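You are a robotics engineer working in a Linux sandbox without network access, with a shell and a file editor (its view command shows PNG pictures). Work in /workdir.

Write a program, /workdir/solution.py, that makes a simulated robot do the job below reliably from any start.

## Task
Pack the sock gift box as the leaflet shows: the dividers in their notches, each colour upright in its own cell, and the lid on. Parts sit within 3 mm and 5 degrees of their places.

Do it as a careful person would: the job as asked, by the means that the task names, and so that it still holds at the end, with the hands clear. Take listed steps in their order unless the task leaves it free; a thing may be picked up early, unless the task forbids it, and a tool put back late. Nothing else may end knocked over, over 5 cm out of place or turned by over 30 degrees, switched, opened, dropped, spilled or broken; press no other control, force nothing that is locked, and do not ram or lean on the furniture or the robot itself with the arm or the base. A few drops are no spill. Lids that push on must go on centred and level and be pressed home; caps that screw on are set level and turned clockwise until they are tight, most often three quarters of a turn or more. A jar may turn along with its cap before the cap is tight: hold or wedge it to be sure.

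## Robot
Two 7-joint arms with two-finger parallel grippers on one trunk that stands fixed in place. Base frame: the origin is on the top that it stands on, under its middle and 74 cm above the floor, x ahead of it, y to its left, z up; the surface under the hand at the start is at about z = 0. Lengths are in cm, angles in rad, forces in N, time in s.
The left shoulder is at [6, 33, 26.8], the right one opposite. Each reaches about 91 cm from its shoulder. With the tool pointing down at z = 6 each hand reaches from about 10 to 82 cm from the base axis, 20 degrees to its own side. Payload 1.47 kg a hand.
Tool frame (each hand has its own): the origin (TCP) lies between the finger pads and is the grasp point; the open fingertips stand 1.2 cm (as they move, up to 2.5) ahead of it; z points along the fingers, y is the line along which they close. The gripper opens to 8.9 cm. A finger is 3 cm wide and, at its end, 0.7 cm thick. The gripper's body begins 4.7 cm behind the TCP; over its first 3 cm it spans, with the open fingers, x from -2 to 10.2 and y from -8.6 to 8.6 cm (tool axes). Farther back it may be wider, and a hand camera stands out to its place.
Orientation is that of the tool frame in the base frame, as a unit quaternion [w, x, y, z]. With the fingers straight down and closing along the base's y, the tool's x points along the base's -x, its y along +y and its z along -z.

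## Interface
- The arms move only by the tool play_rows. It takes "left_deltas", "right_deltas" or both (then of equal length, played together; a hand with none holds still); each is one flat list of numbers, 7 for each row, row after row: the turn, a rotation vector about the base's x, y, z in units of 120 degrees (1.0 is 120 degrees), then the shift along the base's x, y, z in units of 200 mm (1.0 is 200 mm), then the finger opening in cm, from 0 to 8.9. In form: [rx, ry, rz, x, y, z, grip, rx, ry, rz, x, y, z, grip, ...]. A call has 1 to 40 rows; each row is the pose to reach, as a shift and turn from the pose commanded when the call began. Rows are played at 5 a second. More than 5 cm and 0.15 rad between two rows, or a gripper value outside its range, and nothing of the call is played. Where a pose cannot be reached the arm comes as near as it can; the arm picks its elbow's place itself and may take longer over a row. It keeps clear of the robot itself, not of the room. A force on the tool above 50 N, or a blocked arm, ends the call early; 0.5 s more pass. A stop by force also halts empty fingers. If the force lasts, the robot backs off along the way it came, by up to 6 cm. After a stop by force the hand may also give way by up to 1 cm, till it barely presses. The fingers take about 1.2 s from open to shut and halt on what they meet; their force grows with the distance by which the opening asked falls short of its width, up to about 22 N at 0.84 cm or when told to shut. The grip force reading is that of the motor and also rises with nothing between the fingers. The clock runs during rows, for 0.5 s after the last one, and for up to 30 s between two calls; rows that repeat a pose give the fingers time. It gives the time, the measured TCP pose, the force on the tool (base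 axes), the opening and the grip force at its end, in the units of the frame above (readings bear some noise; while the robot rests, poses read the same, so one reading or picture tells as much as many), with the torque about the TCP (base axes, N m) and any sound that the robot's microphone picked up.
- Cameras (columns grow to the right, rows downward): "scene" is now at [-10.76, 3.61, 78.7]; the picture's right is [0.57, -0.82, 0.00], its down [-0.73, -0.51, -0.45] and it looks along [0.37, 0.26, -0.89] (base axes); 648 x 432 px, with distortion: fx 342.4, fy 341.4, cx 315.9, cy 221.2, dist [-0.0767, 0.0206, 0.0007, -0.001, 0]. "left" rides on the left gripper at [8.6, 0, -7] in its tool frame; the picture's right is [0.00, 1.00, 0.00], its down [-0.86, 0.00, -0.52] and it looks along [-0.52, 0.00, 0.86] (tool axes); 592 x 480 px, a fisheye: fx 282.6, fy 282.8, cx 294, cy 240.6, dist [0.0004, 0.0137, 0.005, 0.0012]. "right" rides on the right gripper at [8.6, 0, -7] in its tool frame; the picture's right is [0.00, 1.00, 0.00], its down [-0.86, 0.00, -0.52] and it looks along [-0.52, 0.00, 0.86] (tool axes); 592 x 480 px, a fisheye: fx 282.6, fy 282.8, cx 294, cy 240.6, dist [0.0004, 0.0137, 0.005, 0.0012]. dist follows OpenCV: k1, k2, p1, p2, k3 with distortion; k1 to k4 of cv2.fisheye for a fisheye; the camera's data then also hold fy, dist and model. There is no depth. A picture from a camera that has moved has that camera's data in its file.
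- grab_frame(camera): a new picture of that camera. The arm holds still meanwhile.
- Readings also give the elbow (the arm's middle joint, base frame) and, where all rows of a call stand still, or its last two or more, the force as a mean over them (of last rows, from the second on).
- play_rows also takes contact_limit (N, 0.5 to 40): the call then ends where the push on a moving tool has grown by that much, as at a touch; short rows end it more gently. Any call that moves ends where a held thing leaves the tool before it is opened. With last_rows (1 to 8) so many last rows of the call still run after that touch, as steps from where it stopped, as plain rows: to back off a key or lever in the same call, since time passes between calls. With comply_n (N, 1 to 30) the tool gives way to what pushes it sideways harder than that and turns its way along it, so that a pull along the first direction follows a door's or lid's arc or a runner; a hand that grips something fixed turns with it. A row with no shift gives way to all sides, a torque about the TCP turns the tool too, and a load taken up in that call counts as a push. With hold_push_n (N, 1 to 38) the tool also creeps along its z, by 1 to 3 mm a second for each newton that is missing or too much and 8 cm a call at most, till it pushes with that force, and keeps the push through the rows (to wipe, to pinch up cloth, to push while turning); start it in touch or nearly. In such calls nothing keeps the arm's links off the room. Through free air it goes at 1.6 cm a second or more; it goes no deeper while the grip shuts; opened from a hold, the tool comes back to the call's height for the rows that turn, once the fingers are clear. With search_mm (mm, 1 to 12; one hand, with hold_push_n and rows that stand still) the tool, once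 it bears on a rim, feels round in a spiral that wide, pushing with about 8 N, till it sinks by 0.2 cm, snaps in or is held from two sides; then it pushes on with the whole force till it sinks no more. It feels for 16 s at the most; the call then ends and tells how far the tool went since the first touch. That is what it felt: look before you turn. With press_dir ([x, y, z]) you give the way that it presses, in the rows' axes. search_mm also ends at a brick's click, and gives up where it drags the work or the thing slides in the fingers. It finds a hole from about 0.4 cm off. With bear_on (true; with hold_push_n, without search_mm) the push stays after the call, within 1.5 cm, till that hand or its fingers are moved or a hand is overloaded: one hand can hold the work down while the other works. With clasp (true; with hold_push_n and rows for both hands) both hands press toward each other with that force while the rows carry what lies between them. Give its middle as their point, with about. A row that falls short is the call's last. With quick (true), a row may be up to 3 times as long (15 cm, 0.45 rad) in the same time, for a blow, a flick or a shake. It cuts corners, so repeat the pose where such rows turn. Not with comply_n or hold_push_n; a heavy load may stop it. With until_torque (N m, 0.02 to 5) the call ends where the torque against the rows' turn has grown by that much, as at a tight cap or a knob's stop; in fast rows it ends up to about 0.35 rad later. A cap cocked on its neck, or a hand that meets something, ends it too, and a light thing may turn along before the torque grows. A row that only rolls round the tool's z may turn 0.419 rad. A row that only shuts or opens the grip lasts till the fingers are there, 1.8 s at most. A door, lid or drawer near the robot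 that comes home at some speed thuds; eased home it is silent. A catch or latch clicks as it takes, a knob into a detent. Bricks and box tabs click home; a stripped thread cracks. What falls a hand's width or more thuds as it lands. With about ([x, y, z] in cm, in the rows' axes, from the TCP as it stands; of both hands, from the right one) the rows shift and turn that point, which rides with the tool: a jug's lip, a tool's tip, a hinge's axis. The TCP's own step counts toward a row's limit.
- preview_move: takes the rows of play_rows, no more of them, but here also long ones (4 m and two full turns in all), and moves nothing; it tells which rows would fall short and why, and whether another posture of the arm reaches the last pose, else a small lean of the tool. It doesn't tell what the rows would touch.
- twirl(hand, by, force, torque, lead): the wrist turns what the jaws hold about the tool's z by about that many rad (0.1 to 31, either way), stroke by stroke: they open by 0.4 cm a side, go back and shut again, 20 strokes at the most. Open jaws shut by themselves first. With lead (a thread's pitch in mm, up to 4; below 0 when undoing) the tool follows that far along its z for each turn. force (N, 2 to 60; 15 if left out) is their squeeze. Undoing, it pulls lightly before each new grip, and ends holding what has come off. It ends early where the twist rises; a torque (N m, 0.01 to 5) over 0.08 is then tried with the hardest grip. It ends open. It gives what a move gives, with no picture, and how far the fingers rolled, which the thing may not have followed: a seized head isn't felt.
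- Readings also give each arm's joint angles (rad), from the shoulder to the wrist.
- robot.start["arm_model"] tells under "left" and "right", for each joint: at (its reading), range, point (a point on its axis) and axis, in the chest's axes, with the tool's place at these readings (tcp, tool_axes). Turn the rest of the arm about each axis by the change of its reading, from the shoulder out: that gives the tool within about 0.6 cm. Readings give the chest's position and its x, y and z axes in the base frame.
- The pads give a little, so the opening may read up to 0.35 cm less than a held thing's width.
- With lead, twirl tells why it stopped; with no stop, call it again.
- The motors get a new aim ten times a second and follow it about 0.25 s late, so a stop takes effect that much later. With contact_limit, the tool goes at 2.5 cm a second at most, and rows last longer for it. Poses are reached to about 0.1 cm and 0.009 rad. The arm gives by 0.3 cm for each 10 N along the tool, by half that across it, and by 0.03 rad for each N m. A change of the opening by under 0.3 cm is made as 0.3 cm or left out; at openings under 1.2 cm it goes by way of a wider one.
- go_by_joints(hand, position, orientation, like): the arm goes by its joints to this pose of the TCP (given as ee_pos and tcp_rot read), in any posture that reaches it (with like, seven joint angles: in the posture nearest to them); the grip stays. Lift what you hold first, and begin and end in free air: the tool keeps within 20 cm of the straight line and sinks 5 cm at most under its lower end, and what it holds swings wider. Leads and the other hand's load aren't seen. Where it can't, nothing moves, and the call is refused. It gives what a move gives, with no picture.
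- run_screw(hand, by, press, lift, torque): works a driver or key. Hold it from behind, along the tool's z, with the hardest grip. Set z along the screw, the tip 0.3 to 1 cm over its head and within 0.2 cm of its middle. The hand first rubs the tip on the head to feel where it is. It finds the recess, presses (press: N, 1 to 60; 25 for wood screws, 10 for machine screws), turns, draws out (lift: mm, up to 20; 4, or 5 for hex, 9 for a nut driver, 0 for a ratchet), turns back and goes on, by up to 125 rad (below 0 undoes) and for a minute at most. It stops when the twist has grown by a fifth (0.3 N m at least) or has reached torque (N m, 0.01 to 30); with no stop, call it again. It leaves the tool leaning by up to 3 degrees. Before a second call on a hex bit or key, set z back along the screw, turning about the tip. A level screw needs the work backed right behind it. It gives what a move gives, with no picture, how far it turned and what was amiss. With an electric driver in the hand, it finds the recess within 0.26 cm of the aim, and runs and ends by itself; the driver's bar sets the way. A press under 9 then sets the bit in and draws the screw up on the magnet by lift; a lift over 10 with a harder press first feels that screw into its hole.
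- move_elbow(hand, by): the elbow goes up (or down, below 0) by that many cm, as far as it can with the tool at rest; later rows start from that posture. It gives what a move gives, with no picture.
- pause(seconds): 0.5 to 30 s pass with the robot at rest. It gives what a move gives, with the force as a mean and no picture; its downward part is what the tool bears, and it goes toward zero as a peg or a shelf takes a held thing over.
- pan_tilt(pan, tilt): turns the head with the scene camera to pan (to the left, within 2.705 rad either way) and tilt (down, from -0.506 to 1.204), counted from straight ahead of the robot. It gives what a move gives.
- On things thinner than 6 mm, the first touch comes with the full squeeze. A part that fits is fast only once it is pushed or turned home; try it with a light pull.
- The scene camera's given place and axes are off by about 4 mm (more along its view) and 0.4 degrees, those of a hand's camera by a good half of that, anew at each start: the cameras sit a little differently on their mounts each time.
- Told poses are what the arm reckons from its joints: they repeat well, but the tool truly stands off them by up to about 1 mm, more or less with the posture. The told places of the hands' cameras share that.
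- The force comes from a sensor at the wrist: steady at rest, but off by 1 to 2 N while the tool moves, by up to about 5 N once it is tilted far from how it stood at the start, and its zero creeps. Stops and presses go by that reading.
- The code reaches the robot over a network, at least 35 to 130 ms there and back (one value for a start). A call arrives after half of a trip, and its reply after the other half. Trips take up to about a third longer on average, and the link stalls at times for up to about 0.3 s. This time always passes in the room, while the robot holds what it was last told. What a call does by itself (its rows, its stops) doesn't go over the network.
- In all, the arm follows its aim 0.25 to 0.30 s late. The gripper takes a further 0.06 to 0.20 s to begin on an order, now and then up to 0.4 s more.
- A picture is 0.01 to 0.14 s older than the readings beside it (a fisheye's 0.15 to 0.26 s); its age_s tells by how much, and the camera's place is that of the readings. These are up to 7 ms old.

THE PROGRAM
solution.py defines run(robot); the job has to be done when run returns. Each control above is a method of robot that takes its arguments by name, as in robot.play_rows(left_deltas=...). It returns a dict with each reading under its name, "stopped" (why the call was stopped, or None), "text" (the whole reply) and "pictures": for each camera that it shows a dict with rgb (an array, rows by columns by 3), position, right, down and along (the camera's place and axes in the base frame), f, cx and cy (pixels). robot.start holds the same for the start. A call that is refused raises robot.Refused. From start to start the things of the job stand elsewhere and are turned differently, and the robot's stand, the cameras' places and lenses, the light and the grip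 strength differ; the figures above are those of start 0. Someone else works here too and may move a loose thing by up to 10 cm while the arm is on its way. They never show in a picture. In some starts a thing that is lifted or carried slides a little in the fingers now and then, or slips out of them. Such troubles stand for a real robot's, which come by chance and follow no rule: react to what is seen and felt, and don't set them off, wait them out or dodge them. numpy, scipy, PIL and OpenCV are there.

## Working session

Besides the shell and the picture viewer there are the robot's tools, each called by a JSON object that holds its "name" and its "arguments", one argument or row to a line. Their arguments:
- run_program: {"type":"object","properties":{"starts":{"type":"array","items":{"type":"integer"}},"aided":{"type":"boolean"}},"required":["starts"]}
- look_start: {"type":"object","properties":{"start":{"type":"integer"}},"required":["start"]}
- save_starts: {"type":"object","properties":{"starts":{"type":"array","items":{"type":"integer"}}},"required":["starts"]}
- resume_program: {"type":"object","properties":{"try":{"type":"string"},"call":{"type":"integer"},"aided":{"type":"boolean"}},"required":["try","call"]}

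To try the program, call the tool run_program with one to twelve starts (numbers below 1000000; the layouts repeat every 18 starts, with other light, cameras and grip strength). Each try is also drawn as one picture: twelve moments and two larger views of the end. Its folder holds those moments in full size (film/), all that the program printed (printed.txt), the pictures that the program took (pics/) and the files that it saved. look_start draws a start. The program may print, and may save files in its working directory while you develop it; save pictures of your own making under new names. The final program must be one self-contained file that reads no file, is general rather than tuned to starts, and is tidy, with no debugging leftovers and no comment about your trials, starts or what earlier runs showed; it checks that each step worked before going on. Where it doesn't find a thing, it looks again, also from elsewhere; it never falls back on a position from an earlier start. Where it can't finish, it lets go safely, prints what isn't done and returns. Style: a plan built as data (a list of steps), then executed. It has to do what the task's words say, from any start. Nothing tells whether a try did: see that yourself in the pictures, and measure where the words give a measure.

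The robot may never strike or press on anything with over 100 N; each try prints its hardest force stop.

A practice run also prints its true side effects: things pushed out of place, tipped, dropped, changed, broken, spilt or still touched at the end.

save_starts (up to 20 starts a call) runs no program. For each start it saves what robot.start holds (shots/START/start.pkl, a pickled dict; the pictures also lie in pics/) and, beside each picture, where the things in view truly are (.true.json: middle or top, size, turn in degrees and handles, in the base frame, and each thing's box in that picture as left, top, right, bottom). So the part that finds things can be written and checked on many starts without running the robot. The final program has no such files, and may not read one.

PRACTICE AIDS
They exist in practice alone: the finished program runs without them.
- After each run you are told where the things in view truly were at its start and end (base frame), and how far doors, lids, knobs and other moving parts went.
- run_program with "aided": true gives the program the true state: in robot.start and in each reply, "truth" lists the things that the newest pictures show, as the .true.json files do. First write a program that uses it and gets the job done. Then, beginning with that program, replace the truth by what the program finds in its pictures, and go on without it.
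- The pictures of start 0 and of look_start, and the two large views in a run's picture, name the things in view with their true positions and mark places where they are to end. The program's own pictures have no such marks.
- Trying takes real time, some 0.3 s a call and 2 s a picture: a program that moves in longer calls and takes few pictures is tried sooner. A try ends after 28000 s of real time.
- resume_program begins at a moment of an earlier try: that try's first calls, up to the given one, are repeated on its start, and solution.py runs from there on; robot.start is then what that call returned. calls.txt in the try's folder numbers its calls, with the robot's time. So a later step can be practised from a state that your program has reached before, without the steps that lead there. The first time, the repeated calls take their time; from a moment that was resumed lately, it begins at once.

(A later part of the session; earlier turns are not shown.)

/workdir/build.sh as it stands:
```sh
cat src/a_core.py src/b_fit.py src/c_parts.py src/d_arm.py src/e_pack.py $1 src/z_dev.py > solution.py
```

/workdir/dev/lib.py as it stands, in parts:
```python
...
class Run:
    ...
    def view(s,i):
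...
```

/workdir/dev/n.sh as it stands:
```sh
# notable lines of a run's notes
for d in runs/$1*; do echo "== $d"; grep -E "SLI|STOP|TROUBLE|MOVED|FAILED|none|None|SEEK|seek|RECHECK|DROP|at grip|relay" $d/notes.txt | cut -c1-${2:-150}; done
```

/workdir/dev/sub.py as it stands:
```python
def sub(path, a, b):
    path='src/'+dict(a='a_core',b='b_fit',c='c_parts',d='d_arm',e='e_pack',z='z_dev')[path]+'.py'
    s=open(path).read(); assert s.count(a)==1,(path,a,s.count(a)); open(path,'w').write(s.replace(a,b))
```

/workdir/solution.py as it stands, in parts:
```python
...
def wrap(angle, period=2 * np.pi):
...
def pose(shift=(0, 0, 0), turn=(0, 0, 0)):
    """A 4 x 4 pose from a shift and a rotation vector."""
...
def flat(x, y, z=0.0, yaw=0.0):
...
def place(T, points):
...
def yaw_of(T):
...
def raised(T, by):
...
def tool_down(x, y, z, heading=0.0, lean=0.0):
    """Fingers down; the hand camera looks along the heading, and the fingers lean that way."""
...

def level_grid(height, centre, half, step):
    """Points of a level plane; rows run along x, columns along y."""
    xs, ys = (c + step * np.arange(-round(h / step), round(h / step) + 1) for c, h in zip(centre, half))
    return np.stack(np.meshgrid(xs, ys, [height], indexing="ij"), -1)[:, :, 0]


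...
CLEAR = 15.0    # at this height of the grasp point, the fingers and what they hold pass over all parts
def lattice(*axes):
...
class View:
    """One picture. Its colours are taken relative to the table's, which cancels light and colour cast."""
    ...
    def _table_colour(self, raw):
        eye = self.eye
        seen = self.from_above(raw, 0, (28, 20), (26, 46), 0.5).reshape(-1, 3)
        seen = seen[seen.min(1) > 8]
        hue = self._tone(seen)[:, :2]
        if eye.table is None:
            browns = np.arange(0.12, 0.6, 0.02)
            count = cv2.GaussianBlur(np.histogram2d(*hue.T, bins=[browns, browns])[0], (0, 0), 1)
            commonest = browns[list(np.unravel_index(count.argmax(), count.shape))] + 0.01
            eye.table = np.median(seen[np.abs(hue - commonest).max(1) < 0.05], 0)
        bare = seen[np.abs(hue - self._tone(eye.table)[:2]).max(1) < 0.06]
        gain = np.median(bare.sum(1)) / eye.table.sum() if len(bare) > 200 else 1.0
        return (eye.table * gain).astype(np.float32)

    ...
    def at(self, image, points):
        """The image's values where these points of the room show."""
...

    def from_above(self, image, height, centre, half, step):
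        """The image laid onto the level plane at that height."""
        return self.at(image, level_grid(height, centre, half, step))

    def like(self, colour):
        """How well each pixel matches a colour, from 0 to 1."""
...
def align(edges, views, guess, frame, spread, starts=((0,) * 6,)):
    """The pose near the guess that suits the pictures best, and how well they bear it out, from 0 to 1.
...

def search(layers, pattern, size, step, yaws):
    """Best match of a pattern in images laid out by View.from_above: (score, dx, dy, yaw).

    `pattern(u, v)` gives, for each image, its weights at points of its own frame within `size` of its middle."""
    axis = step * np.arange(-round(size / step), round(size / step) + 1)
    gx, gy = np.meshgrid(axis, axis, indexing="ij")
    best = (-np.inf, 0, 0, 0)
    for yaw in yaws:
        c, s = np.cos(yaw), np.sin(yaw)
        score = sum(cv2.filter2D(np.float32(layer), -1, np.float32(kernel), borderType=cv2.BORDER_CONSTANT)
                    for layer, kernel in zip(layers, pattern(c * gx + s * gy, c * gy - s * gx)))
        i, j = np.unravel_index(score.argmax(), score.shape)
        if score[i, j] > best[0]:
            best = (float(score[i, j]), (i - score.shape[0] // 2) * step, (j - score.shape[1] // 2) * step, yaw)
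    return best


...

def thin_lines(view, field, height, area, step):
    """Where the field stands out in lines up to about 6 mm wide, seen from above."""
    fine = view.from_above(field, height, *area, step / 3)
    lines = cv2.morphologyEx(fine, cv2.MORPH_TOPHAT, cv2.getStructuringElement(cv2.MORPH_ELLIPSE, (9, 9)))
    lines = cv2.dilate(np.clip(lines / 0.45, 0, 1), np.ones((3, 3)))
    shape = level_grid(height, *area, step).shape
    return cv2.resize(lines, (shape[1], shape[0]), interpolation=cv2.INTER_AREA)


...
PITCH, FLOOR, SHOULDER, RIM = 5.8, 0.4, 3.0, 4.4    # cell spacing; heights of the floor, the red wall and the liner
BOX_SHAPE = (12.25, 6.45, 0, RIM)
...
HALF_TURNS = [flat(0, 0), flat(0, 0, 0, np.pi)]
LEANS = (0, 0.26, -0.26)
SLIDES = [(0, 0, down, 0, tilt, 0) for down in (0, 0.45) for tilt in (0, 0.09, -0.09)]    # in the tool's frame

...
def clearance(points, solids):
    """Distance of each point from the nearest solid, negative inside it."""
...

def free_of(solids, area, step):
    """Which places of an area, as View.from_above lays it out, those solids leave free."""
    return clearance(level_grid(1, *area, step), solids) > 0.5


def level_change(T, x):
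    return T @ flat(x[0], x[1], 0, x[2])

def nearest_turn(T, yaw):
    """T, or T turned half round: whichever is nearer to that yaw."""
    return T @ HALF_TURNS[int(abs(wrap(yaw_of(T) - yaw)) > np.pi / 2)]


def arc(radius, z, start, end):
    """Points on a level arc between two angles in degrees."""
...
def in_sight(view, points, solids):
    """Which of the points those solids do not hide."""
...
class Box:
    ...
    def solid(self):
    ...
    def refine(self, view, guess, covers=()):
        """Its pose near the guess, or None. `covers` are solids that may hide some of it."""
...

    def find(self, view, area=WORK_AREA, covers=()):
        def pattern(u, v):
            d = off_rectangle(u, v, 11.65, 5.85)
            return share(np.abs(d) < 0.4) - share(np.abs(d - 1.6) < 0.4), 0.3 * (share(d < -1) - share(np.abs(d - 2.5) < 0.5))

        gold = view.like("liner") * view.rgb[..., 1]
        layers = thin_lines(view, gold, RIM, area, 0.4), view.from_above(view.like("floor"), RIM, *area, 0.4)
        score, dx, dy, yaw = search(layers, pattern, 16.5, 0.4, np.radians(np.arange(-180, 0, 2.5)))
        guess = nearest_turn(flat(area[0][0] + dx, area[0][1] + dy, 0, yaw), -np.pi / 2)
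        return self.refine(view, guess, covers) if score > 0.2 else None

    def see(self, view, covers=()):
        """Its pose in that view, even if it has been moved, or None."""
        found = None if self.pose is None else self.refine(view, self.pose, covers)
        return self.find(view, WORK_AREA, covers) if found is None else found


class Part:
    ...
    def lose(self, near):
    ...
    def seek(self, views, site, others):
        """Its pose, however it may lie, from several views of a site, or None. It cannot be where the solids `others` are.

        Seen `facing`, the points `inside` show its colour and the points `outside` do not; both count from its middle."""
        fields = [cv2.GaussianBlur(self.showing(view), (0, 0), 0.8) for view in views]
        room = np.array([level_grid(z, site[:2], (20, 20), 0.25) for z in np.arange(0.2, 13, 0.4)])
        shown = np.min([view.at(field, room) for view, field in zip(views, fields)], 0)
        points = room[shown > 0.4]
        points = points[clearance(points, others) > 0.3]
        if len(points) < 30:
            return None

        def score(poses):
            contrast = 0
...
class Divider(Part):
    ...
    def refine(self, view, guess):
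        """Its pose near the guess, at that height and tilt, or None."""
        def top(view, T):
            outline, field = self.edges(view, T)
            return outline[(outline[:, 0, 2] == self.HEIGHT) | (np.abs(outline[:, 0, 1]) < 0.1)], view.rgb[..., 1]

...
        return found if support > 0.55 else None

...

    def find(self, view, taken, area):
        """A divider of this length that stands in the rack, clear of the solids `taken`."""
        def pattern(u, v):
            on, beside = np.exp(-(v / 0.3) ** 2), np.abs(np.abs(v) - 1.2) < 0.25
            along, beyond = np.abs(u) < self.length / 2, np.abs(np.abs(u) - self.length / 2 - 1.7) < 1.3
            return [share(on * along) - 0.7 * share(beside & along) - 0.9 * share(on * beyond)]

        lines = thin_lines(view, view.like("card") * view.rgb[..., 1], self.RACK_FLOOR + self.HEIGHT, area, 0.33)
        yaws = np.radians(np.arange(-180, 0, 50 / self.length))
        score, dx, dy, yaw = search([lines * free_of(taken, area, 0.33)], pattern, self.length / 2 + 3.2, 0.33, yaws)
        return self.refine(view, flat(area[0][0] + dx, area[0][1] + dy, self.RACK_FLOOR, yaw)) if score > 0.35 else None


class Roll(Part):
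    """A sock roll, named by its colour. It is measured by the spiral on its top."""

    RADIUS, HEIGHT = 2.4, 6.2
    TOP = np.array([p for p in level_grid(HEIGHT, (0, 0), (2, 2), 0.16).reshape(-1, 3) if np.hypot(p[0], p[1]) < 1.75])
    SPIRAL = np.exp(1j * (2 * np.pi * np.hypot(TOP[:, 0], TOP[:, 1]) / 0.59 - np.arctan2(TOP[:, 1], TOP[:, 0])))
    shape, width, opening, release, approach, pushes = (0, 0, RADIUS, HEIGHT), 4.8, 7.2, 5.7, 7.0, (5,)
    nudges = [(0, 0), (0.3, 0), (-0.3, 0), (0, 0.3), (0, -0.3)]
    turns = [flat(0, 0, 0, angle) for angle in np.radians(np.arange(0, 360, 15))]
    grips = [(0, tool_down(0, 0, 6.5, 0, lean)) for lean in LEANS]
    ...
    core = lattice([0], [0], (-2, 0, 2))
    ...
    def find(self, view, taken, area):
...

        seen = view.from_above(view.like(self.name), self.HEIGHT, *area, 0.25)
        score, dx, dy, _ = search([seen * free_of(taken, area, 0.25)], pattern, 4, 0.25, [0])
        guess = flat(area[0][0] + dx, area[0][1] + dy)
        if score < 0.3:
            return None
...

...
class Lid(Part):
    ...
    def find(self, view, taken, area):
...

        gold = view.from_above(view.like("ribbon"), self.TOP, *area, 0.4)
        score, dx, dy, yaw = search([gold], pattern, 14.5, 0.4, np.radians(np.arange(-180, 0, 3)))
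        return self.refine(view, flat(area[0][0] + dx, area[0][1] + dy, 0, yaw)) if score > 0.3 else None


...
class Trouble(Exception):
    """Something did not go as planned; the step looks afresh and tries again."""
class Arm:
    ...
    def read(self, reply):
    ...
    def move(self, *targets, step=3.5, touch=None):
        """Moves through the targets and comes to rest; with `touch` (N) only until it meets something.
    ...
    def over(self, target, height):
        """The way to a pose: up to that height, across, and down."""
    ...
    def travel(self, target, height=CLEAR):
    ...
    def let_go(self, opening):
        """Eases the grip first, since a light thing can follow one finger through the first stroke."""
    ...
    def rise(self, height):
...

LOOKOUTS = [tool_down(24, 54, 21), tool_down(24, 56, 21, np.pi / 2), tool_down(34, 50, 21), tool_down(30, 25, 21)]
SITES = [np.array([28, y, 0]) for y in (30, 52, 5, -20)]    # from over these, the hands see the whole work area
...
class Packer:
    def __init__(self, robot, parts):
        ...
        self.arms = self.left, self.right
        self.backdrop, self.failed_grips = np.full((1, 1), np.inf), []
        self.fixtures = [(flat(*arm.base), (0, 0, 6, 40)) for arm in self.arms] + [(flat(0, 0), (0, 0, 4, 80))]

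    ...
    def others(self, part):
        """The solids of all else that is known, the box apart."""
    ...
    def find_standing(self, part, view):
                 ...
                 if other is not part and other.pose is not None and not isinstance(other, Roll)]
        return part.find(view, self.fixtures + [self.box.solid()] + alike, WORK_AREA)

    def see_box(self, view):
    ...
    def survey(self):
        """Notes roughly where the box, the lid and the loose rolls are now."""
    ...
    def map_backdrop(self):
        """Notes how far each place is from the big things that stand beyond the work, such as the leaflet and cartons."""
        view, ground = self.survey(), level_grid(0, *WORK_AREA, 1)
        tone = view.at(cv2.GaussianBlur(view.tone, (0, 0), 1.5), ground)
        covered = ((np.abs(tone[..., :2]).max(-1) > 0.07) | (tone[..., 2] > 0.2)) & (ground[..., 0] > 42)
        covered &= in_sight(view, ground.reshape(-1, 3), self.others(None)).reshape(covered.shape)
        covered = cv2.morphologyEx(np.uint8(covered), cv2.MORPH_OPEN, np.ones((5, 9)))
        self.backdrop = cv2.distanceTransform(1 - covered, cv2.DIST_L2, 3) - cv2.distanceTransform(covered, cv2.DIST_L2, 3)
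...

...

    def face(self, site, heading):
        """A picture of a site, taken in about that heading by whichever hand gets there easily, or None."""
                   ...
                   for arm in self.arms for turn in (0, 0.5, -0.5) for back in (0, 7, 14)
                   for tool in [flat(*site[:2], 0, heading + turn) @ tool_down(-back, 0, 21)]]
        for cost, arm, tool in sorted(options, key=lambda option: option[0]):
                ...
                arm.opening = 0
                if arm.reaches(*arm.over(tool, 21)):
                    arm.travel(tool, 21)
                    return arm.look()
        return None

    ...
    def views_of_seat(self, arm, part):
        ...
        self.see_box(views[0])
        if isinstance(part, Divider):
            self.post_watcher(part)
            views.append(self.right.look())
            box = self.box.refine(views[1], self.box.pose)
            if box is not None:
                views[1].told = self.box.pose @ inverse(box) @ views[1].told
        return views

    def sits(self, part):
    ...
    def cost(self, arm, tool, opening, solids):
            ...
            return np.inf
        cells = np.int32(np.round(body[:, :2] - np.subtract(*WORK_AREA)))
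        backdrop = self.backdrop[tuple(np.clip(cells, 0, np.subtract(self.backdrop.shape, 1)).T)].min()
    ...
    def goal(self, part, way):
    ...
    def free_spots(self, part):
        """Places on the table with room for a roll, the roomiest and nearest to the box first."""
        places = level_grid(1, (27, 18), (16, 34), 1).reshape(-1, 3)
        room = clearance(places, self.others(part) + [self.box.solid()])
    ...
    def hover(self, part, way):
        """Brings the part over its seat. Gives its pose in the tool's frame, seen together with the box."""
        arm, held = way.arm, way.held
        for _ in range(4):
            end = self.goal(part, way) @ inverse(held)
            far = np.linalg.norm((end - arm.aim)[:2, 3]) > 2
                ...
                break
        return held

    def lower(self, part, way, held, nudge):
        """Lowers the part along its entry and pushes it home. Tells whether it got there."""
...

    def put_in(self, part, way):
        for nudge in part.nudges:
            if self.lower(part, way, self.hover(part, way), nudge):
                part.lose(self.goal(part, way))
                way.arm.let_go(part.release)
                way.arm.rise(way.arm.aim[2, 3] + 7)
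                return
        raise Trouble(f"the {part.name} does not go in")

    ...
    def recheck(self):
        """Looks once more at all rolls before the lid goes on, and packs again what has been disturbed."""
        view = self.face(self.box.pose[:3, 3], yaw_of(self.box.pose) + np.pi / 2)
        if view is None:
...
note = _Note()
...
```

View /workdir/out/z.png

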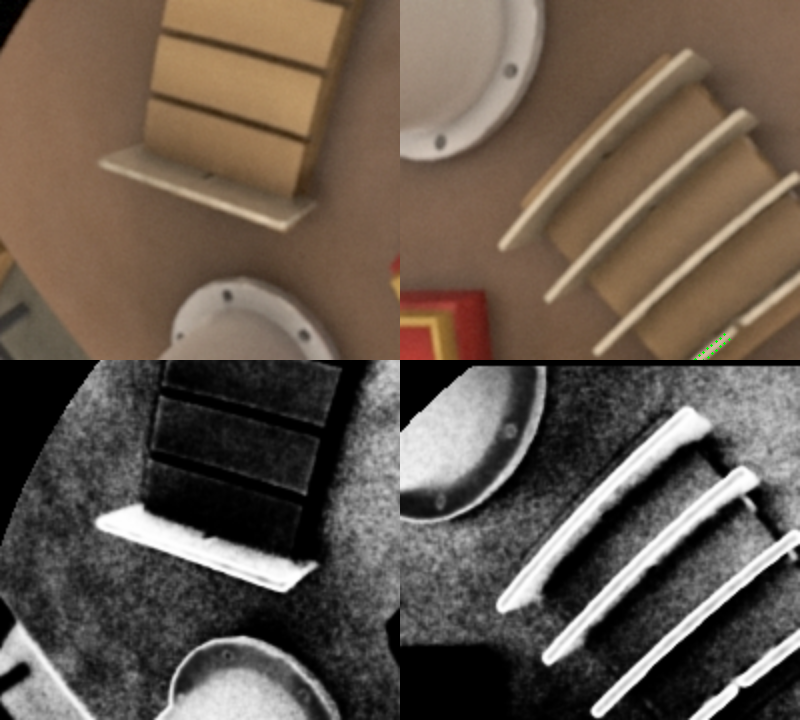

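```bash
cd /workdir && python - <<'E'
exec(open('dev/sub.py').read())
# the work area becomes the one area that is searched
sub('c','''WORK_AREA = ((25, 20), (33, 56))                    # middle and half size of the table in front of the robot
''','')
sub('a','''def level_grid(height, centre, half, step):
    """Points of a level plane; rows run along x, columns along y."""
''','''def level_grid(height, step, centre=(25, 20), half=(33, 56)):
    """Points of a level plane, by default over the table in front of the robot; rows run along x, columns along y."""
''')
sub('a','self.from_above(raw, 0, (28, 20), (26, 46), 0.5)','self.at(raw, level_grid(0, 0.5, (28, 20), (26, 46)))')
sub('a','''    def from_above(self, image, height, centre, half, step):
        """The image laid onto the level plane at that height."""
        return self.at(image, level_grid(height, centre, half, step))
''','''    def from_above(self, image, height, step):
        """The image laid onto the level plane at that height."""
        return self.at(image, level_grid(height, step))
''')
sub('b','''def search(layers, pattern, size, step, yaws):
    """Best match of a pattern in images laid out by View.from_above: (score, dx, dy, yaw).

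    `pattern(u, v)` gives, for each image, its weights at points of its own frame within `size` of its middle."""
    axis = step * np.arange(-round(size / step), round(size / step) + 1)
    gx, gy = np.meshgrid(axis, axis, indexing="ij")
    best = (-np.inf, 0, 0, 0)
    for yaw in yaws:
''','''def search(layers, free, pattern, size, step, yaws):
    """The best match of a pattern in images laid out by View.from_above, as a pose on the table and a score.

    Only what a map marks as `free` counts. `pattern(u, v)` gives, for each image, its weights at points of
    its own frame within `size` of its middle."""
    layers = [layer * cv2.resize(np.float32(free), layer.shape[::-1]) for layer in layers]
    gx, gy, _ = np.moveaxis(level_grid(0, step, (0, 0), (size, size)), -1, 0)
    places, matches = level_grid(0, step).reshape(-1, 3), []
    for yaw in yaws:
''')
sub('b','''        i, j = np.unravel_index(score.argmax(), score.shape)
        if score[i, j] > best[0]:
            best = (float(score[i, j]), (i - score.shape[0] // 2) * step, (j - score.shape[1] // 2) * step, yaw)
    return best
''','''        matches.append((flat(*places[score.argmax()], yaw), score.max()))
    return max(matches, key=lambda match: match[1])
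''')
sub('b','''def thin_lines(view, field, height, area, step):''','''def thin_lines(view, field, height, step):''')
sub('b','view.from_above(field, height, *area, step / 3)','view.from_above(field, height, step / 3)')
sub('b','''    shape = level_grid(height, *area, step).shape
    return cv2.resize(lines, (shape[1], shape[0]), interpolation=cv2.INTER_AREA)''','''    return cv2.resize(lines, level_grid(height, step).shape[1::-1], interpolation=cv2.INTER_AREA)''')
sub('c','''def free_of(solids, area, step):
    """Which places of an area, as View.from_above lays it out, those solids leave free."""
    return clearance(level_grid(1, *area, step), solids) > 0.5


''','')
sub('c','def find(self, view, area=WORK_AREA, covers=()):','def find(self, view, covers=()):')
sub('c','''        layers = thin_lines(view, gold, RIM, area, 0.4), view.from_above(view.like("floor"), RIM, *area, 0.4)
        score, dx, dy, yaw = search(layers, pattern, 16.5, 0.4, np.radians(np.arange(-180, 0, 2.5)))
        guess = nearest_turn(flat(area[0][0] + dx, area[0][1] + dy, 0, yaw), -np.pi / 2)
''','''        layers = thin_lines(view, gold, RIM, 0.4), view.from_above(view.like("floor"), RIM, 0.4)
        guess, score = search(layers, [[1]], pattern, 16.5, 0.4, np.radians(np.arange(-180, 0, 2.5)))
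''')
sub('c','''def nearest_turn(T, yaw):
    """T, or T turned half round: whichever is nearer to that yaw."""
    return T @ HALF_TURNS[int(abs(wrap(yaw_of(T) - yaw)) > np.pi / 2)]


''','')
sub('c','self.find(view, WORK_AREA, covers)','self.find(view, covers)')
sub('c','level_grid(z, site[:2], (20, 20), 0.25)','level_grid(z, 0.25, site[:2], (20, 20))')
sub('c','''    def find(self, view, taken, area):
        """A divider of this length that stands in the rack, clear of the solids `taken`."""''','''    def find(self, view, free):
        """A divider of this length that stands in the rack."""''')
sub('c','self.RACK_FLOOR + self.HEIGHT, area, 0.33)','self.RACK_FLOOR + self.HEIGHT, 0.33)')
sub('c','''        yaws = np.radians(np.arange(-180, 0, 50 / self.length))
        score, dx, dy, yaw = search([lines * free_of(taken, area, 0.33)], pattern, self.length / 2 + 3.2, 0.33, yaws)
        return self.refine(view, flat(area[0][0] + dx, area[0][1] + dy, self.RACK_FLOOR, yaw)) if score > 0.35 else None
''','''        guess, score = search([lines], free, pattern, self.length / 2 + 3.2, 0.33, np.radians(np.arange(-180, 0, 50 / self.length)))
        return self.refine(view, raised(guess, self.RACK_FLOOR)) if score > 0.35 else None
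''')
sub('c','''        found, support = align(top, [view], guess, guess, [0.5, 0.5, 0, 0, 0, 0.05], lattice(*[[0]] * 5, (0, 0.06, -0.06)))
''','''        starts = lattice((0, 0.9, -0.9), *[[0]] * 4, (0, 0.06, -0.06))
        found, support = align(top, [view], guess, guess, [1, 0.5, 0, 0, 0, 0.05], starts)
''')
sub('c','level_grid(HEIGHT, (0, 0), (2, 2), 0.16)','level_grid(HEIGHT, 0.16, (0, 0), (2, 2))')
sub('c','''    def find(self, view, taken, area):
        """Where its colour shows as a disc, clear of the solids `taken`."""''','''    def find(self, view, free):
        """Where its colour shows as a disc."""''')
sub('c','''        seen = view.from_above(view.like(self.name), self.HEIGHT, *area, 0.25)
        score, dx, dy, _ = search([seen * free_of(taken, area, 0.25)], pattern, 4, 0.25, [0])
        guess = flat(area[0][0] + dx, area[0][1] + dy)
''','''        guess, score = search([view.from_above(view.like(self.name), self.HEIGHT, 0.25)], free, pattern, 4, 0.25, [0])
''')
sub('c','''    def find(self, view, taken, area):
        def pattern(u, v):
            d = np.min''','''    def find(self, view, free):
        def pattern(u, v):
            d = np.min''')
sub('c','''        gold = view.from_above(view.like("ribbon"), self.TOP, *area, 0.4)
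        score, dx, dy, yaw = search([gold], pattern, 14.5, 0.4, np.radians(np.arange(-180, 0, 3)))
        return self.refine(view, flat(area[0][0] + dx, area[0][1] + dy, 0, yaw)) if score > 0.3 else None
''','''        gold = view.from_above(view.like("ribbon"), self.TOP, 0.4)
        guess, score = search([gold], free, pattern, 14.5, 0.4, np.radians(np.arange(-180, 0, 3)))
        return self.refine(view, guess) if score > 0.3 else None
''')
sub('c','''SLIDES = [(0, 0, down, 0, tilt, 0) for down in (0, 0.45) for tilt in (0, 0.09, -0.09)]    # in the tool's frame''',
'''SLIDES = [(0, 0, down, 0, tilt, 0) for down in (0, 0.45) for tilt in (0, 0.09, -0.09, 0.2, -0.2)]    # in the tool's frame''')
sub('e','''        return part.find(view, self.fixtures + [self.box.solid()] + alike, WORK_AREA)
''','''        return part.find(view, (clearance(GROUND, self.fixtures + [self.box.solid()] + alike) > 0.5) & (self.backdrop > 0))
''')
sub('e','''LOOKOUTS =''','''GROUND = level_grid(0, 1)
LOOKOUTS =''')
sub('e','np.full((1, 1), np.inf), []','np.full(GROUND.shape[:2], np.inf), []')
sub('e','''        view, ground = self.survey(), level_grid(0, *WORK_AREA, 1)
        tone = view.at(cv2.GaussianBlur(view.tone, (0, 0), 1.5), ground)
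        covered = ((np.abs(tone[..., :2]).max(-1) > 0.07) | (tone[..., 2] > 0.2)) & (ground[..., 0] > 42)
        covered &= in_sight(view, ground.reshape(-1, 3), self.others(None)).reshape(covered.shape)
''','''        view = self.survey()
        tone = view.at(cv2.GaussianBlur(view.tone, (0, 0), 1.5), GROUND)
        covered = ((np.abs(tone[..., :2]).max(-1) > 0.07) | (tone[..., 2] > 0.2)) & (GROUND[..., 0] > 42)
        covered &= in_sight(view, GROUND.reshape(-1, 3), self.others(None)).reshape(covered.shape)
''')
sub('e','body[:, :2] - np.subtract(*WORK_AREA)','body[:, :2] - GROUND[0, 0, :2]')
sub('e','level_grid(1, (27, 18), (16, 34), 1)','level_grid(1, 1, (27, 18), (16, 34))')
sub('e','''        arm, held = way.arm, way.held
        for _ in range(4):
''','''        arm, held, found = way.arm, way.held, None
        for _ in range(4):
''')
sub('e','''        return held

    def lower''','''        if found is None and way.troubles:
            raise Trouble(f"the {part.name} cannot be made out in the hand")
        return held

    def lower''')
sub('e','''                part.lose(self.goal(part, way))
                way.arm.let_go(part.release)
                way.arm.rise(way.arm.aim[2, 3] + 7)
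                return
''','''                if isinstance(part, Divider):
                    self.draw_box_clear(part, way.arm)
                part.lose(self.goal(part, way))
                way.arm.let_go(part.release)
                way.arm.rise(way.arm.aim[2, 3] + 7)
                return
            way.troubles += 1
''')
sub('e','''    def put_in(self, part, way):''','''    def draw_box_clear(self, part, arm):
        """Slides the box by a seated divider, if it stands so near an arm's base that hands and lid have little room."""
        shifts = level_grid(0, 0.5, (0, 0), (2.5, 2.5)).reshape(-1, 3)
        outline = place(self.box.pose, lattice(np.linspace(-12.25, 12.25, 11), (-6.45, -3, 0, 3, 6.45), [1])) + shifts[:, None]
        loose = [(other.pose, other.shape) for other in self.loose() if other is not part and other.pose is not None]
        merit = (np.minimum(clearance(outline, self.fixtures).min(1), 4.5) - 0.6 * np.linalg.norm(shifts, axis=1) +
                 3 * np.minimum(clearance(outline, loose).min(1), 2))
        shift = pose(shifts[merit.argmax()])
        if shift[:3, 3].any():
            note("  DRAW", shift[:2, 3])
            arm.move(shift @ arm.aim, step=0.2, touch=5)
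            self.box.pose = shift @ self.box.pose

    def put_in(self, part, way):''')
E
sed -i 's/|DROP|/|DROP|DRAW|/' dev/n.sh; sh build.sh; grep -n "WORK_AREA\|area" solution.py; grep -A3 -B3 RECHECK runs/018_start10/notes.txt | cut -c1-120;  python dev/calls.py 18_10 336 340 | cut -c1-100; python dev/mont.py 18_10 1 1 339
```

```text
945:SITES = [np.array([28, y, 0]) for y in (30, 52, 5, -20)]    # from over these, the hands see the whole work area
336   check (([ 0.05, -0.02,  0.  ]), 'err [-0.07 -0.15  0.  ] tilt 0 vs 0.0')
339     spiral 0.6 red [ 0.86 -0.23 -0.29]
339   check (([ 0.27, -0.26,  0.  ]), 'err [-0.28 -0.34  0.  ] tilt 0 vs 0.0')
339 RECHECK red
339     spiral 0.65 orange [ 0.43  0.51 -0.18]
339   check (([ 0.12, -0.09,  0.  ]), 'err [-0.   -0.07  0.  ] tilt 0 vs 0.0')
339     spiral 0.74 yellow [-0.07  0.83 -0.06]
339   check (([ 0.03, -0.09,  0.  ]), 'err [-0.1  -0.14  0.  ] tilt 0 vs 0.0')
339     spiral 0.72 green [-0.74  0.25 -0.45]
339   check (([-0.26, -0.29,  0.  ]), 'err [-0.36  0.11  0.  ] tilt 0 vs 0.0')
339 RECHECK green
339     spiral 0.79 white [-0.21 -0.19  0.69]
339   check (([0.03, 0.07, 0.  ]), 'err [-0.08 -0.04  0.  ] tilt 0 vs 0.0')
339     spiral 0.68 blue [-0.54 -0.76 -0.16]
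336 pic right
337 preview_move every row is in reach
338 play right 13 t 611.6 [26.61, 19.96, 20.94] F [0.3, -1.3, 0.8] M [0.18, 0.06, 0.0] w 0.0  
339 pic right
340 play right 23 t 617.5 [43.29, -31.08, 26.47] F [0.2, -0.9, 0.4] M [0.12, 0.04, 0.01] w 0.0  
```

View /workdir/out/z.png

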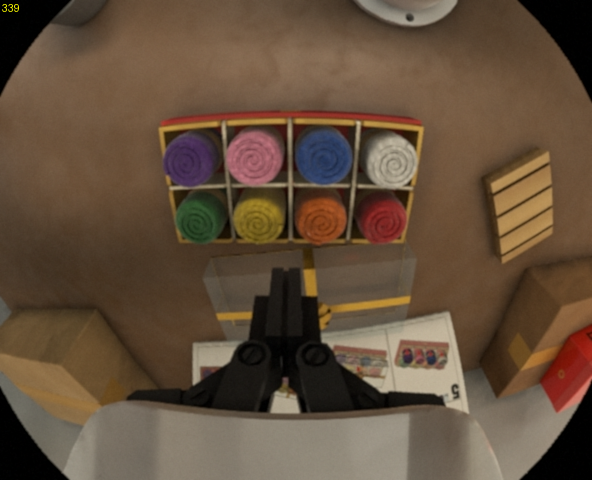

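```bash
cd /workdir && python - <<'E'
exec(open('dev/sub.py').read())
sub('e','def face(self, site, heading):','def face(self, site, heading, height=21):')
sub('e','tool_down(-back, 0, 21)]]','tool_down(-back, 0, height)]]')
sub('e','''arm.over(tool, 21)):
                    arm.travel(tool, 21)''','''arm.over(tool, height)):
                    arm.travel(tool, height)''')
sub('e','self.face(self.box.pose[:3, 3], yaw_of(self.box.pose) + np.pi / 2)','self.face(place(self.box.pose, 2 * Y), yaw_of(self.box.pose) + np.pi / 2, CLEAR)')
E
sh build.sh;  python -c "exec(open('solution.py').read())"
```

```text
(no output)
```

{"name": "run_program", "arguments": {
  "starts": [11,13,14,15,16,17],
  "aided": true
}}

```text
start 11: the program ran to its end; ended at 841 s after 442 calls; force stops 0; side effects: none; picture: runs/019_start11/film.png
truly, at the start (base frame, cm): sock box middle [22.2, 21.9, 2.2], turned -80.0 degrees; long divider middle [25.8, 50.7, 3.1], turned -105.0 degrees; short divider middle [16.0, 53.4, 3.1], turned -105.0 degrees; short divider middle [19.2, 52.5, 3.1], turned -105.0 degrees; short divider middle [22.5, 51.6, 3.1], turned -105.0 degrees; red sock roll middle [33.5, -15.6, 3.1], turned -114.0 degrees; orange sock roll middle [9.8, -2.6, 3.1], turned -10.0 degrees; yellow sock roll middle [46.2, 4.7, 3.1], turned -15.0 degrees; green sock roll middle [21.8, 3.0, 3.1], turned 28.0 degrees; white sock roll middle [30.4, 4.1, 3.1], turned 94.0 degrees; blue sock roll middle [45.7, 12.9, 3.1], turned 131.0 degrees; pink sock roll middle [19.0, -5.1, 3.1], turned 177.0 degrees; purple sock roll middle [35.6, -3.6, 3.1], turned -138.0 degrees; sock box lid middle [40.1, 30.6, 3.2], turned -92.0 degrees; taped stock carton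 middle [58.0, -31.0, 6.5], turned -88.0 degrees; slotted block middle [20.9, 52.1, 1.2], turned -105.0 degrees
truly, at the end (base frame, cm): sock box middle [24.4, 20.2, 2.2], turned -80.0 degrees; long divider middle [24.4, 20.2, 2.3], turned 100.0 degrees; short divider middle [25.4, 14.4, 2.3], turned -170.0 degrees; short divider middle [23.4, 25.9, 2.3], turned -170.0 degrees; short divider middle [24.3, 20.1, 2.3], turned -170.0 degrees; red sock roll middle [25.8, 29.3, 3.5], turned -75.0 degrees; orange sock roll middle [26.8, 23.5, 3.5], turned -45.0 degrees; yellow sock roll middle [27.8, 17.7, 3.5], turned 10.0 degrees; green sock roll middle [28.7, 12.1, 3.5], turned 22.0 degrees; white sock roll middle [20.1, 28.3, 3.5], turned 119.0 degrees; blue sock roll middle [21.0, 22.5, 3.5], turned -174.0 degrees; pink sock roll middle [22.0, 16.8, 3.5], turned -173.0 degrees; purple sock roll middle [23.0, 11.1, 3.5], turned -113.0 degrees; sock box lid middle [24.4, 20.1, 6.2], turned -80.0 degrees; slotted block middle [20.9, 52.1, 1.2], turned -105.0 degrees; taped stock carton middle [58.0, -31.0, 6.5], turned -88.0 degrees
cpu 43

start 13: the program ran to its end; ended at 837 s after 432 calls; force stops 1, the hardest at 50 N; side effects: none; picture: runs/019_start13/film.png
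truly, at the start (base frame, cm): sock box middle [25.5, 28.3, 2.2], turned -84.0 degrees; long divider middle [33.7, 56.6, 3.1], turned -84.0 degrees; short divider middle [23.5, 55.6, 3.1], turned -84.0 degrees; short divider middle [26.9, 55.9, 3.1], turned -84.0 degrees; short divider middle [30.3, 56.3, 3.1], turned -84.0 degrees; red sock roll middle [33.8, -10.5, 3.1], turned -83.0 degrees; orange sock roll middle [22.6, -9.6, 3.1], turned -13.0 degrees; yellow sock roll middle [41.2, -3.0, 3.1], turned 0.0 degrees; green sock roll middle [15.7, 5.6, 3.1], turned 81.0 degrees; white sock roll middle [26.4, 7.3, 3.1], turned 80.0 degrees; blue sock roll middle [40.1, 9.5, 3.1], turned 150.0 degrees; pink sock roll middle [18.7, -1.6, 3.1], turned 169.0 degrees; purple sock roll middle [32.9, -2.8, 3.1], turned -105.0 degrees; sock box lid middle [43.7, 28.2, 3.2], turned -90.0 degrees; leaflet middle [61.7, 25.1, 13.3], turned -91.0 degrees; slotted block middle [28.6, 56.1, 1.2], turned -84.0 degrees
truly, at the end (base frame, cm): sock box middle [25.1, 27.9, 2.2], turned -83.0 degrees; long divider middle [25.2, 27.9, 2.3], turned 97.0 degrees; short divider middle [24.5, 33.7, 2.3], turned -174.0 degrees; short divider middle [25.2, 28.0, 2.3], turned -173.0 degrees; short divider middle [25.8, 22.1, 2.3], turned -174.0 degrees; red sock roll middle [27.0, 36.9, 3.5], turned -62.0 degrees; orange sock roll middle [27.7, 31.1, 3.5], turned 8.0 degrees; yellow sock roll middle [28.4, 25.3, 3.5], turned 41.0 degrees; green sock roll middle [29.0, 19.6, 3.5], turned 71.0 degrees; white sock roll middle [21.3, 36.2, 3.5], turned 146.0 degrees; blue sock roll middle [21.9, 30.4, 3.5], turned 171.0 degrees; pink sock roll middle [22.6, 24.6, 3.5], turned 176.0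 degrees; purple sock roll middle [23.2, 18.9, 3.5], turned -83.0 degrees; sock box lid middle [25.1, 27.9, 6.2], turned -84.0 degrees; slotted block middle [28.6, 56.1, 1.2], turned -84.0 degrees; taped stock carton middle [58.1, -26.2, 6.5], turned -88.0 degrees
cpu 36

start 14: the program ran to its end; ended at 522 s after 252 calls; force stops 0; side effects: none; picture: runs/019_start14/film.png
truly, at the start (base frame, cm): sock box middle [26.9, 30.0, 2.2], turned -88.0 degrees; long divider middle [26.5, 55.2, 3.1], turned -125.0 degrees; short divider middle [18.1, 61.0, 3.1], turned -125.0 degrees; short divider middle [20.9, 59.1, 3.1], turned -125.0 degrees; short divider middle [23.7, 57.1, 3.1], turned -125.0 degrees; red sock roll middle [35.8, -5.3, 3.1], turned -70.0 degrees; orange sock roll middle [20.7, -6.8, 3.1], turned -54.0 degrees; yellow sock roll middle [46.9, 7.2, 3.1], turned -18.0 degrees; green sock roll middle [10.8, 20.2, 3.1], turned 36.0 degrees; white sock roll middle [24.3, 11.3, 3.1], turned 95.0 degrees; blue sock roll middle [39.0, 8.6, 3.1], turned 137.0 degrees; pink sock roll middle [10.7, 3.8, 3.1], turned -174.0 degrees; purple sock roll middle [22.2, 4.3, 3.1], turned -84.0 degrees; sock box lid middle [42.5, 32.0, 3.2], turned -90.0 degrees; taped stock carton middle [58.0, -21.0, 6.5], turned -88.0 degrees; slotted block middle [22.3, 58.1, 1.2], turned -125.0 degrees
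truly, at the end (base frame, cm): sock box middle [26.6, 29.5, 2.2], turned -88.0 degrees; long divider middle [26.6, 29.5, 2.3], turned 92.0 degrees; short divider middle [18.0, 61.0, 3.1], turned -125.0 degrees; short divider middle [26.5, 29.5, 2.3], turned -178.0 degrees; short divider middle [26.8, 23.6, 2.3], turned 2.0 degrees; red sock roll middle [35.8, -5.3, 3.1], turned -70.0 degrees; orange sock roll middle [20.7, -6.8, 3.1], turned -54.0 degrees; yellow sock roll middle [46.9, 7.2, 3.1], turned -18.0 degrees; green sock roll middle [10.8, 20.2, 3.1], turned 36.0 degrees; white sock roll middle [24.3, 11.3, 3.1], turned 95.0 degrees; blue sock roll middle [39.0, 8.6, 3.1], turned 137.0 degrees; pink sock roll middle [10.7, 3.8, 3.1], turned -174.0 degrees; purple sock roll middle [22.2, 4.3, 3.1], turned -84.0 degrees; sock box lid middle [42.5, 32.0, 3.2], turned -90.0 degrees; slotted block middle [22.2, 58.1, 1.2], turned -125.0 degrees; taped stock carton middle [58.0, -21.0, 6.5], turned -88.0 degrees
FAILED
cpu 27

start 15: the program ran to its end; ended at 714 s after 371 calls; force stops 0; side effects: none; picture: runs/019_start15/film.png
truly, at the start (base frame, cm): sock box middle [23.7, 19.5, 2.2], turned -86.0 degrees; long divider middle [21.2, 46.4, 3.1], turned -98.0 degrees; short divider middle [11.1, 47.9, 3.1], turned -98.0 degrees; short divider middle [14.5, 47.4, 3.1], turned -98.0 degrees; short divider middle [17.8, 46.9, 3.1], turned -98.0 degrees; red sock roll middle [33.9, -14.6, 3.1], turned -61.0 degrees; orange sock roll middle [8.2, -5.9, 3.1], turned -19.0 degrees; yellow sock roll middle [38.2, -6.6, 3.1], turned 3.0 degrees; green sock roll middle [21.4, 1.6, 3.1], turned 57.0 degrees; white sock roll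 middle [29.7, 2.5, 3.1], turned 95.0 degrees; blue sock roll middle [38.6, 5.9, 3.1], turned 166.0 degrees; pink sock roll middle [22.1, -10.2, 3.1], turned -175.0 degrees; purple sock roll middle [30.3, -6.0, 3.1], turned -116.0 degrees; sock box lid middle [41.0, 23.2, 3.2], turned -90.0 degrees; leaflet middle [61.3, 20.2, 13.3], turned -89.0 degrees; taped stock carton middle [58.0, -31.0, 6.5], turned -88.0 degrees
truly, at the end (base frame, cm): sock box middle [23.2, 19.2, 2.2], turned -86.0 degrees; long divider middle [23.2, 19.2, 2.3], turned -86.0 degrees; short divider middle [22.9, 25.0, 2.3], turned -176.0 degrees; short divider middle [23.5, 13.5, 2.3], turned -176.0 degrees; short divider middle [23.2, 19.3, 2.3], turned -176.0 degrees; red sock roll middle [25.5, 28.2, 3.5], turned -27.0 degrees; orange sock roll middle [25.9, 22.3, 3.5], turned -45.0 degrees; yellow sock roll middle [26.2, 16.5, 3.5], turned 37.0 degrees; green sock roll middle [26.7, 10.8, 3.5], turned 61.0 degrees; white sock roll middle [19.8, 27.7, 3.5], turned 113.0 degrees; blue sock roll middle [20.1, 21.9, 3.5], turned 170.0 degrees; pink sock roll middle [20.5, 16.2, 3.5], turned -157.0 degrees; purple sock roll middle [20.9, 10.3, 3.5], turned -97.0 degrees; sock box lid middle [23.1, 19.2, 6.2], turned -86.0 degrees; slotted block middle [16.2, 47.2, 1.2], turned -98.0 degrees; taped stock carton middle [58.0, -31.0, 6.5], turned -88.0 degrees
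cpu 37

start 16: the program ran to its end; ended at 747 s after 392 calls; force stops 0; side effects: none; picture: runs/019_start16/film.png
truly, at the start (base frame, cm): sock box middle [23.9, 20.1, 2.2], turned -91.0 degrees; long divider middle [27.1, 45.8, 3.1], turned -82.0 degrees; short divider middle [17.0, 44.4, 3.1], turned -82.0 degrees; short divider middle [20.4, 44.9, 3.1], turned -82.0 degrees; short divider middle [23.7, 45.4, 3.1], turned -82.0 degrees; red sock roll middle [32.9, -18.4, 3.1], turned -77.0 degrees; orange sock roll middle [13.2, -3.3, 3.1], turned -58.0 degrees; yellow sock roll middle [46.0, -7.0, 3.1], turned 30.0 degrees; green sock roll middle [8.9, 10.1, 3.1], turned 27.0 degrees; white sock roll middle [22.6, 2.5, 3.1], turned 117.0 degrees; blue sock roll middle [38.0, 1.5, 3.1], turned 145.0 degrees; pink sock roll middle [21.2, -7.4, 3.1], turned 161.0 degrees; purple sock roll middle [30.3, -8.1, 3.1], turned -118.0 degrees; sock box lid middle [41.2, 19.4, 3.2], turned -96.0 degrees; leaflet middle [61.1, 20.6, 13.3], turned -87.0 degrees; slotted block middle [22.0, 45.1, 1.2], turned -82.0 degrees
truly, at the end (base frame, cm): sock box middle [22.8, 19.9, 2.2], turned -92.0 degrees; long divider middle [22.8, 19.9, 2.3], turned -92.0 degrees; short divider middle [22.8, 19.9, 2.3], turned 178.0 degrees; short divider middle [23.0, 25.6, 2.3], turned -2.0 degrees; short divider middle [22.6, 14.1, 2.3], turned 178.0 degrees; red sock roll middle [25.9, 28.6, 3.5], turned -34.0 degrees; orange sock roll middle [25.7, 22.8, 3.5], turned -26.0 degrees; yellow sock roll middle [25.5, 17.0, 3.5], turned 65.0 degrees; green sock roll middle [25.3, 11.1, 3.5], turned 11.0 degrees; white sock roll middle [20.1, 28.8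, 3.5], turned 131.0 degrees; blue sock roll middle [19.9, 22.9, 3.5], turned 167.0 degrees; pink sock roll middle [19.8, 17.1, 3.5], turned 174.0 degrees; purple sock roll middle [19.6, 11.2, 3.5], turned -89.0 degrees; sock box lid middle [22.8, 19.9, 6.2], turned -92.0 degrees; slotted block middle [21.9, 45.1, 1.2], turned -82.0 degrees; taped stock carton middle [58.0, -31.0, 6.5], turned -88.0 degrees
cpu 40

start 17: the program ran to its end; ended at 738 s after 390 calls; force stops 0; side effects: none; picture: runs/019_start17/film.png
truly, at the start (base frame, cm): sock box middle [27.2, 18.9, 2.2], turned -89.0 degrees; long divider middle [35.8, 47.5, 3.1], turned -64.0 degrees; short divider middle [26.7, 42.9, 3.1], turned -64.0 degrees; short divider middle [29.7, 44.5, 3.1], turned -64.0 degrees; short divider middle [32.7, 46.0, 3.1], turned -64.0 degrees; red sock roll middle [30.3, -14.7, 3.1], turned -80.0 degrees; orange sock roll middle [13.0, -5.6, 3.1], turned -32.0 degrees; yellow sock roll middle [39.6, -7.0, 3.1], turned 3.0 degrees; green sock roll middle [16.0, 8.7, 3.1], turned 74.0 degrees; white sock roll middle [25.3, 1.6, 3.1], turned 84.0 degrees; blue sock roll middle [41.0, 0.5, 3.1], turned 174.0 degrees; pink sock roll middle [21.6, -9.0, 3.1], turned -172.0 degrees; purple sock roll middle [29.8, -7.0, 3.1], turned -118.0 degrees; sock box lid middle [42.5, 22.0, 3.2], turned -90.0 degrees; leaflet middle [60.7, 16.9, 13.3], turned -92.0 degrees; slotted block middle [31.2, 45.2, 1.2], turned -64.0 degrees
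truly, at the end (base frame, cm): sock box middle [26.4, 19.0, 2.2], turned -89.0 degrees; long divider middle [26.3, 19.0, 2.3], turned -88.0 degrees; short divider middle [26.2, 24.8, 2.3], turned -179.0 degrees; short divider middle [26.5, 13.3, 2.3], turned -179.0 degrees; short divider middle [26.3, 19.0, 2.3], turned -178.0 degrees; red sock roll middle [29.0, 27.9, 3.5], turned -48.0 degrees; orange sock roll middle [29.1, 22.1, 3.5], turned -47.0 degrees; yellow sock roll middle [29.3, 16.1, 3.5], turned 35.0 degrees; green sock roll middle [29.5, 10.4, 3.5], turned 46.0 degrees; white sock roll middle [23.2, 27.7, 3.5], turned 116.0 degrees; blue sock roll middle [23.5, 21.9, 3.5], turned -154.0 degrees; pink sock roll middle [23.5, 16.2, 3.5], turned -156.0 degrees; purple sock roll middle [23.6, 10.3, 3.5], turned -101.0 degrees; sock box lid middle [26.3, 19.0, 6.2], turned -89.0 degrees; taped stock carton middle [58.0, -31.0, 6.5], turned -88.0 degrees; slotted block middle [31.2, 45.2, 1.2], turned -63.0 degrees
cpu 35
```

```bash
cd /workdir && sh dev/n.sh "019_start" 170 | cut -c1-170
```

```text
== runs/019_start11
51   DRAW [ 2.  -1.5]
66 TROUBLE the short divider is not where it was
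83   SEEK short divider [52.85 -0.99  1.2 ] None truth []
120 TROUBLE the short divider is not where it was
131   SEEK short divider [16.   53.39  1.2 ] (([22.59, 51.65,  3.1 ]), 0) truth [([19.2, 52.5, 3.1], -105.0, 0), ([22.5, 51.6, 3.1], -105.0, 0)]
150   STOPPED in entry [ 0.02 -0.13  0.28] 2.4754322802340356
171 TROUBLE the short divider is not where it was
194     seek 0.57 56254
194   SEEK short divider [22.59 51.65  1.2 ] (([42.87, 38.32,  5.79]), 69) truth [([19.2, 52.5, 3.1], -105.0, 0)]
196 short divider left cost 3.6 relay
204 TROUBLE the grip on the short divider was 0.0 cm wide
215   SEEK short divider [41.1  38.34  5.1 ] (([19.34, 52.62,  3.1 ]), 0) truth []
237   DRAW [1.  0.5]
== runs/019_start13
92 TROUBLE the short divider is not where it was
102   SEEK short divider [30.28 56.18  1.2 ] (([26.9 , 55.81,  3.1 ]), 0) truth [([23.6, 55.6, 3.1], -84.0, 0), ([26.9, 55.9, 3.1], -84.0, 0)]
133 TROUBLE the short divider is not where it was
143   SEEK short divider [26.9  55.81  1.2 ] (([23.51, 55.46,  3.1 ]), 0) truth [([23.6, 55.6, 3.1], -84.0, 0)]
233 TROUBLE the fingers met something on the way to the yellow
246   SEEK yellow [39.5  -2.25  0.  ] (([46.7, -7.5,  3.1]), 0) truth [([46.8, -7.4, 3.1], 5.0, 0)]
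250 TROUBLE the yellow is not where it was
260   SEEK yellow [46.7 -7.5  0. ] (([46.81, -7.43,  3.1 ]), 0) truth [([46.8, -7.4, 3.1], 5.0, 0)]
266 TROUBLE the fingers met something on the way to the yellow
276   SEEK yellow [46.81 -7.43  0.  ] (([46.81, -7.43,  3.1 ]), 0) truth [([46.8, -7.4, 3.1], 5.0, 0)]
== runs/019_start14
92 TROUBLE the short divider is not where it was
115     seek 0.59 31562
115   SEEK short divider [23.68 57.01  1.2 ] (([20.8 , 58.98,  4.22]), 5) truth [([18.1, 61.0, 3.1], -125.0, 0), ([20.9, 59.0, 3.1], -125.0, 0)]
130   SLID [-0.05 -0.03  0.95] -2.3 err [-0.02 -0.08 -0.02] tilt 3 vs 2.6
133   SLID [-0.04 -0.03  0.98] -2.4 err [ 0.04 -0.04 -0.04] tilt 0 vs 0.3
140   DRAW [-0.5  0. ]
169     seek 0.45 17642
169   SEEK short divider [28 30  0] (([38.11, 38.34,  5.22]), 111) truth [([26.5, 29.5, 2.3], -178.0, 0), ([26.8, 23.6, 2.3], 2.0, 0)]
171 TROUBLE no arm reaches the short divider and its place
192     seek 0.67 64459
192   SEEK short divider [39.88 38.35  5.92] (([52.52, 19.66,  2.01]), 28) truth [([26.5, 29.5, 2.3], -178.0, 0), ([26.8, 23.6, 2.3], 2.0, 0)]
192 TROUBLE no arm reaches the short divider and its place
203     seek 0.55 43901
203   SEEK short divider [51.63 19.55  0.34] (([61.61, 13.06,  3.17]), 19) truth []
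205 TROUBLE no arm reaches the short divider and its place
216     seek 0.71 31696
216   SEEK short divider [61.97 13.58  1.37] (([52.47, 19.36,  2.15]), 28) truth []
216 TROUBLE no arm reaches the short divider and its place
227     seek 0.59 42232
227   SEEK short divider [51.58 19.35  0.47] (([60.15, 13.36,  4.62]), 29) truth []
233 TROUBLE the short divider is not where it was
247     seek 0.53 63298
247   SEEK short divider [60.46 12.49  2.96] (([61.24,  1.87,  8.7 ]), 21) truth []
247 TROUBLE no arm reaches the short divider and its place
247 FAILED pack ['short divider']
== runs/019_start15
94 TROUBLE the short divider is not where it was
105   SEEK short divider [14.48 47.47  1.2 ] (([17.83, 46.96,  3.1 ]), 0) truth [([11.1, 47.9, 3.1], -98.0, 0), ([17.8, 46.9, 3.1], -98.0, 0)]
136 TROUBLE the short divider is not where it was
147   SEEK short divider [17.83 46.96  1.2 ] (([11.11, 47.96,  3.1 ]), 0) truth [([11.1, 47.9, 3.1], -98.0, 0)]
168   DRAW [0.5 0. ]
== runs/019_start16
78   SLID [ 0.27  0.04 -0.19] -3.3 err [-0.12  0.05 -0.  ] tilt 4 vs 3.4
81   SLID [ 0.26  0.03 -0.17] -3.2 err [-0.08  0.04  0.06] tilt 0 vs 0.2
98 TROUBLE the short divider is not where it was
123   SEEK short divider [23.62 45.42  1.2 ] (([16.86, 44.48,  3.1 ]), 0) truth [([16.9, 44.4, 3.1], -82.0, 0), ([20.3, 44.9, 3.1], -82.0, 0)]
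154 TROUBLE the short divider is not where it was
165   SEEK short divider [16.86 44.48  1.2 ] (([20.11, 44.91,  3.1 ]), 0) truth [([20.2, 44.9, 3.1], -82.0, 0)]
182   SLID [ 0.08  0.   -0.11] -3.1 err [-0.13 -0.02 -0.05] tilt 3 vs 3.1
185   SLID [ 0.1   0.01 -0.12] -3.1 err [-0.06  0.08 -0.03] tilt 0 vs 0.3
== runs/019_start17
81   DRAW [0.  0.5]
93 TROUBLE the short divider is not where it was
103   SEEK short divider [29.61 44.57  1.2 ] (([32.66, 46.03,  3.1 ]), 0) truth [([26.7, 42.9, 3.1], -64.0, 0), ([32.7, 46.0, 3.1], -64.0, 0)]
124   DRAW [-0.5  0. ]
135 TROUBLE the short divider is not where it was
157     seek 0.54 81477
157   SEEK short divider [32.66 46.03  1.2 ] (([51.64, 35.59,  3.65]), 41) truth [([26.7, 42.9, 3.1], -64.0, 0)]
157 TROUBLE no arm reaches the short divider and its place
165   SEEK short divider [50.59 36.27  2.21] None truth [([26.7, 42.9, 3.1], -64.0, 0)]
230   SLID [ 0.02 -0.    0.28] -0.1 err [ 0.06 -0.04 -0.02] tilt 0 vs 0.0
```

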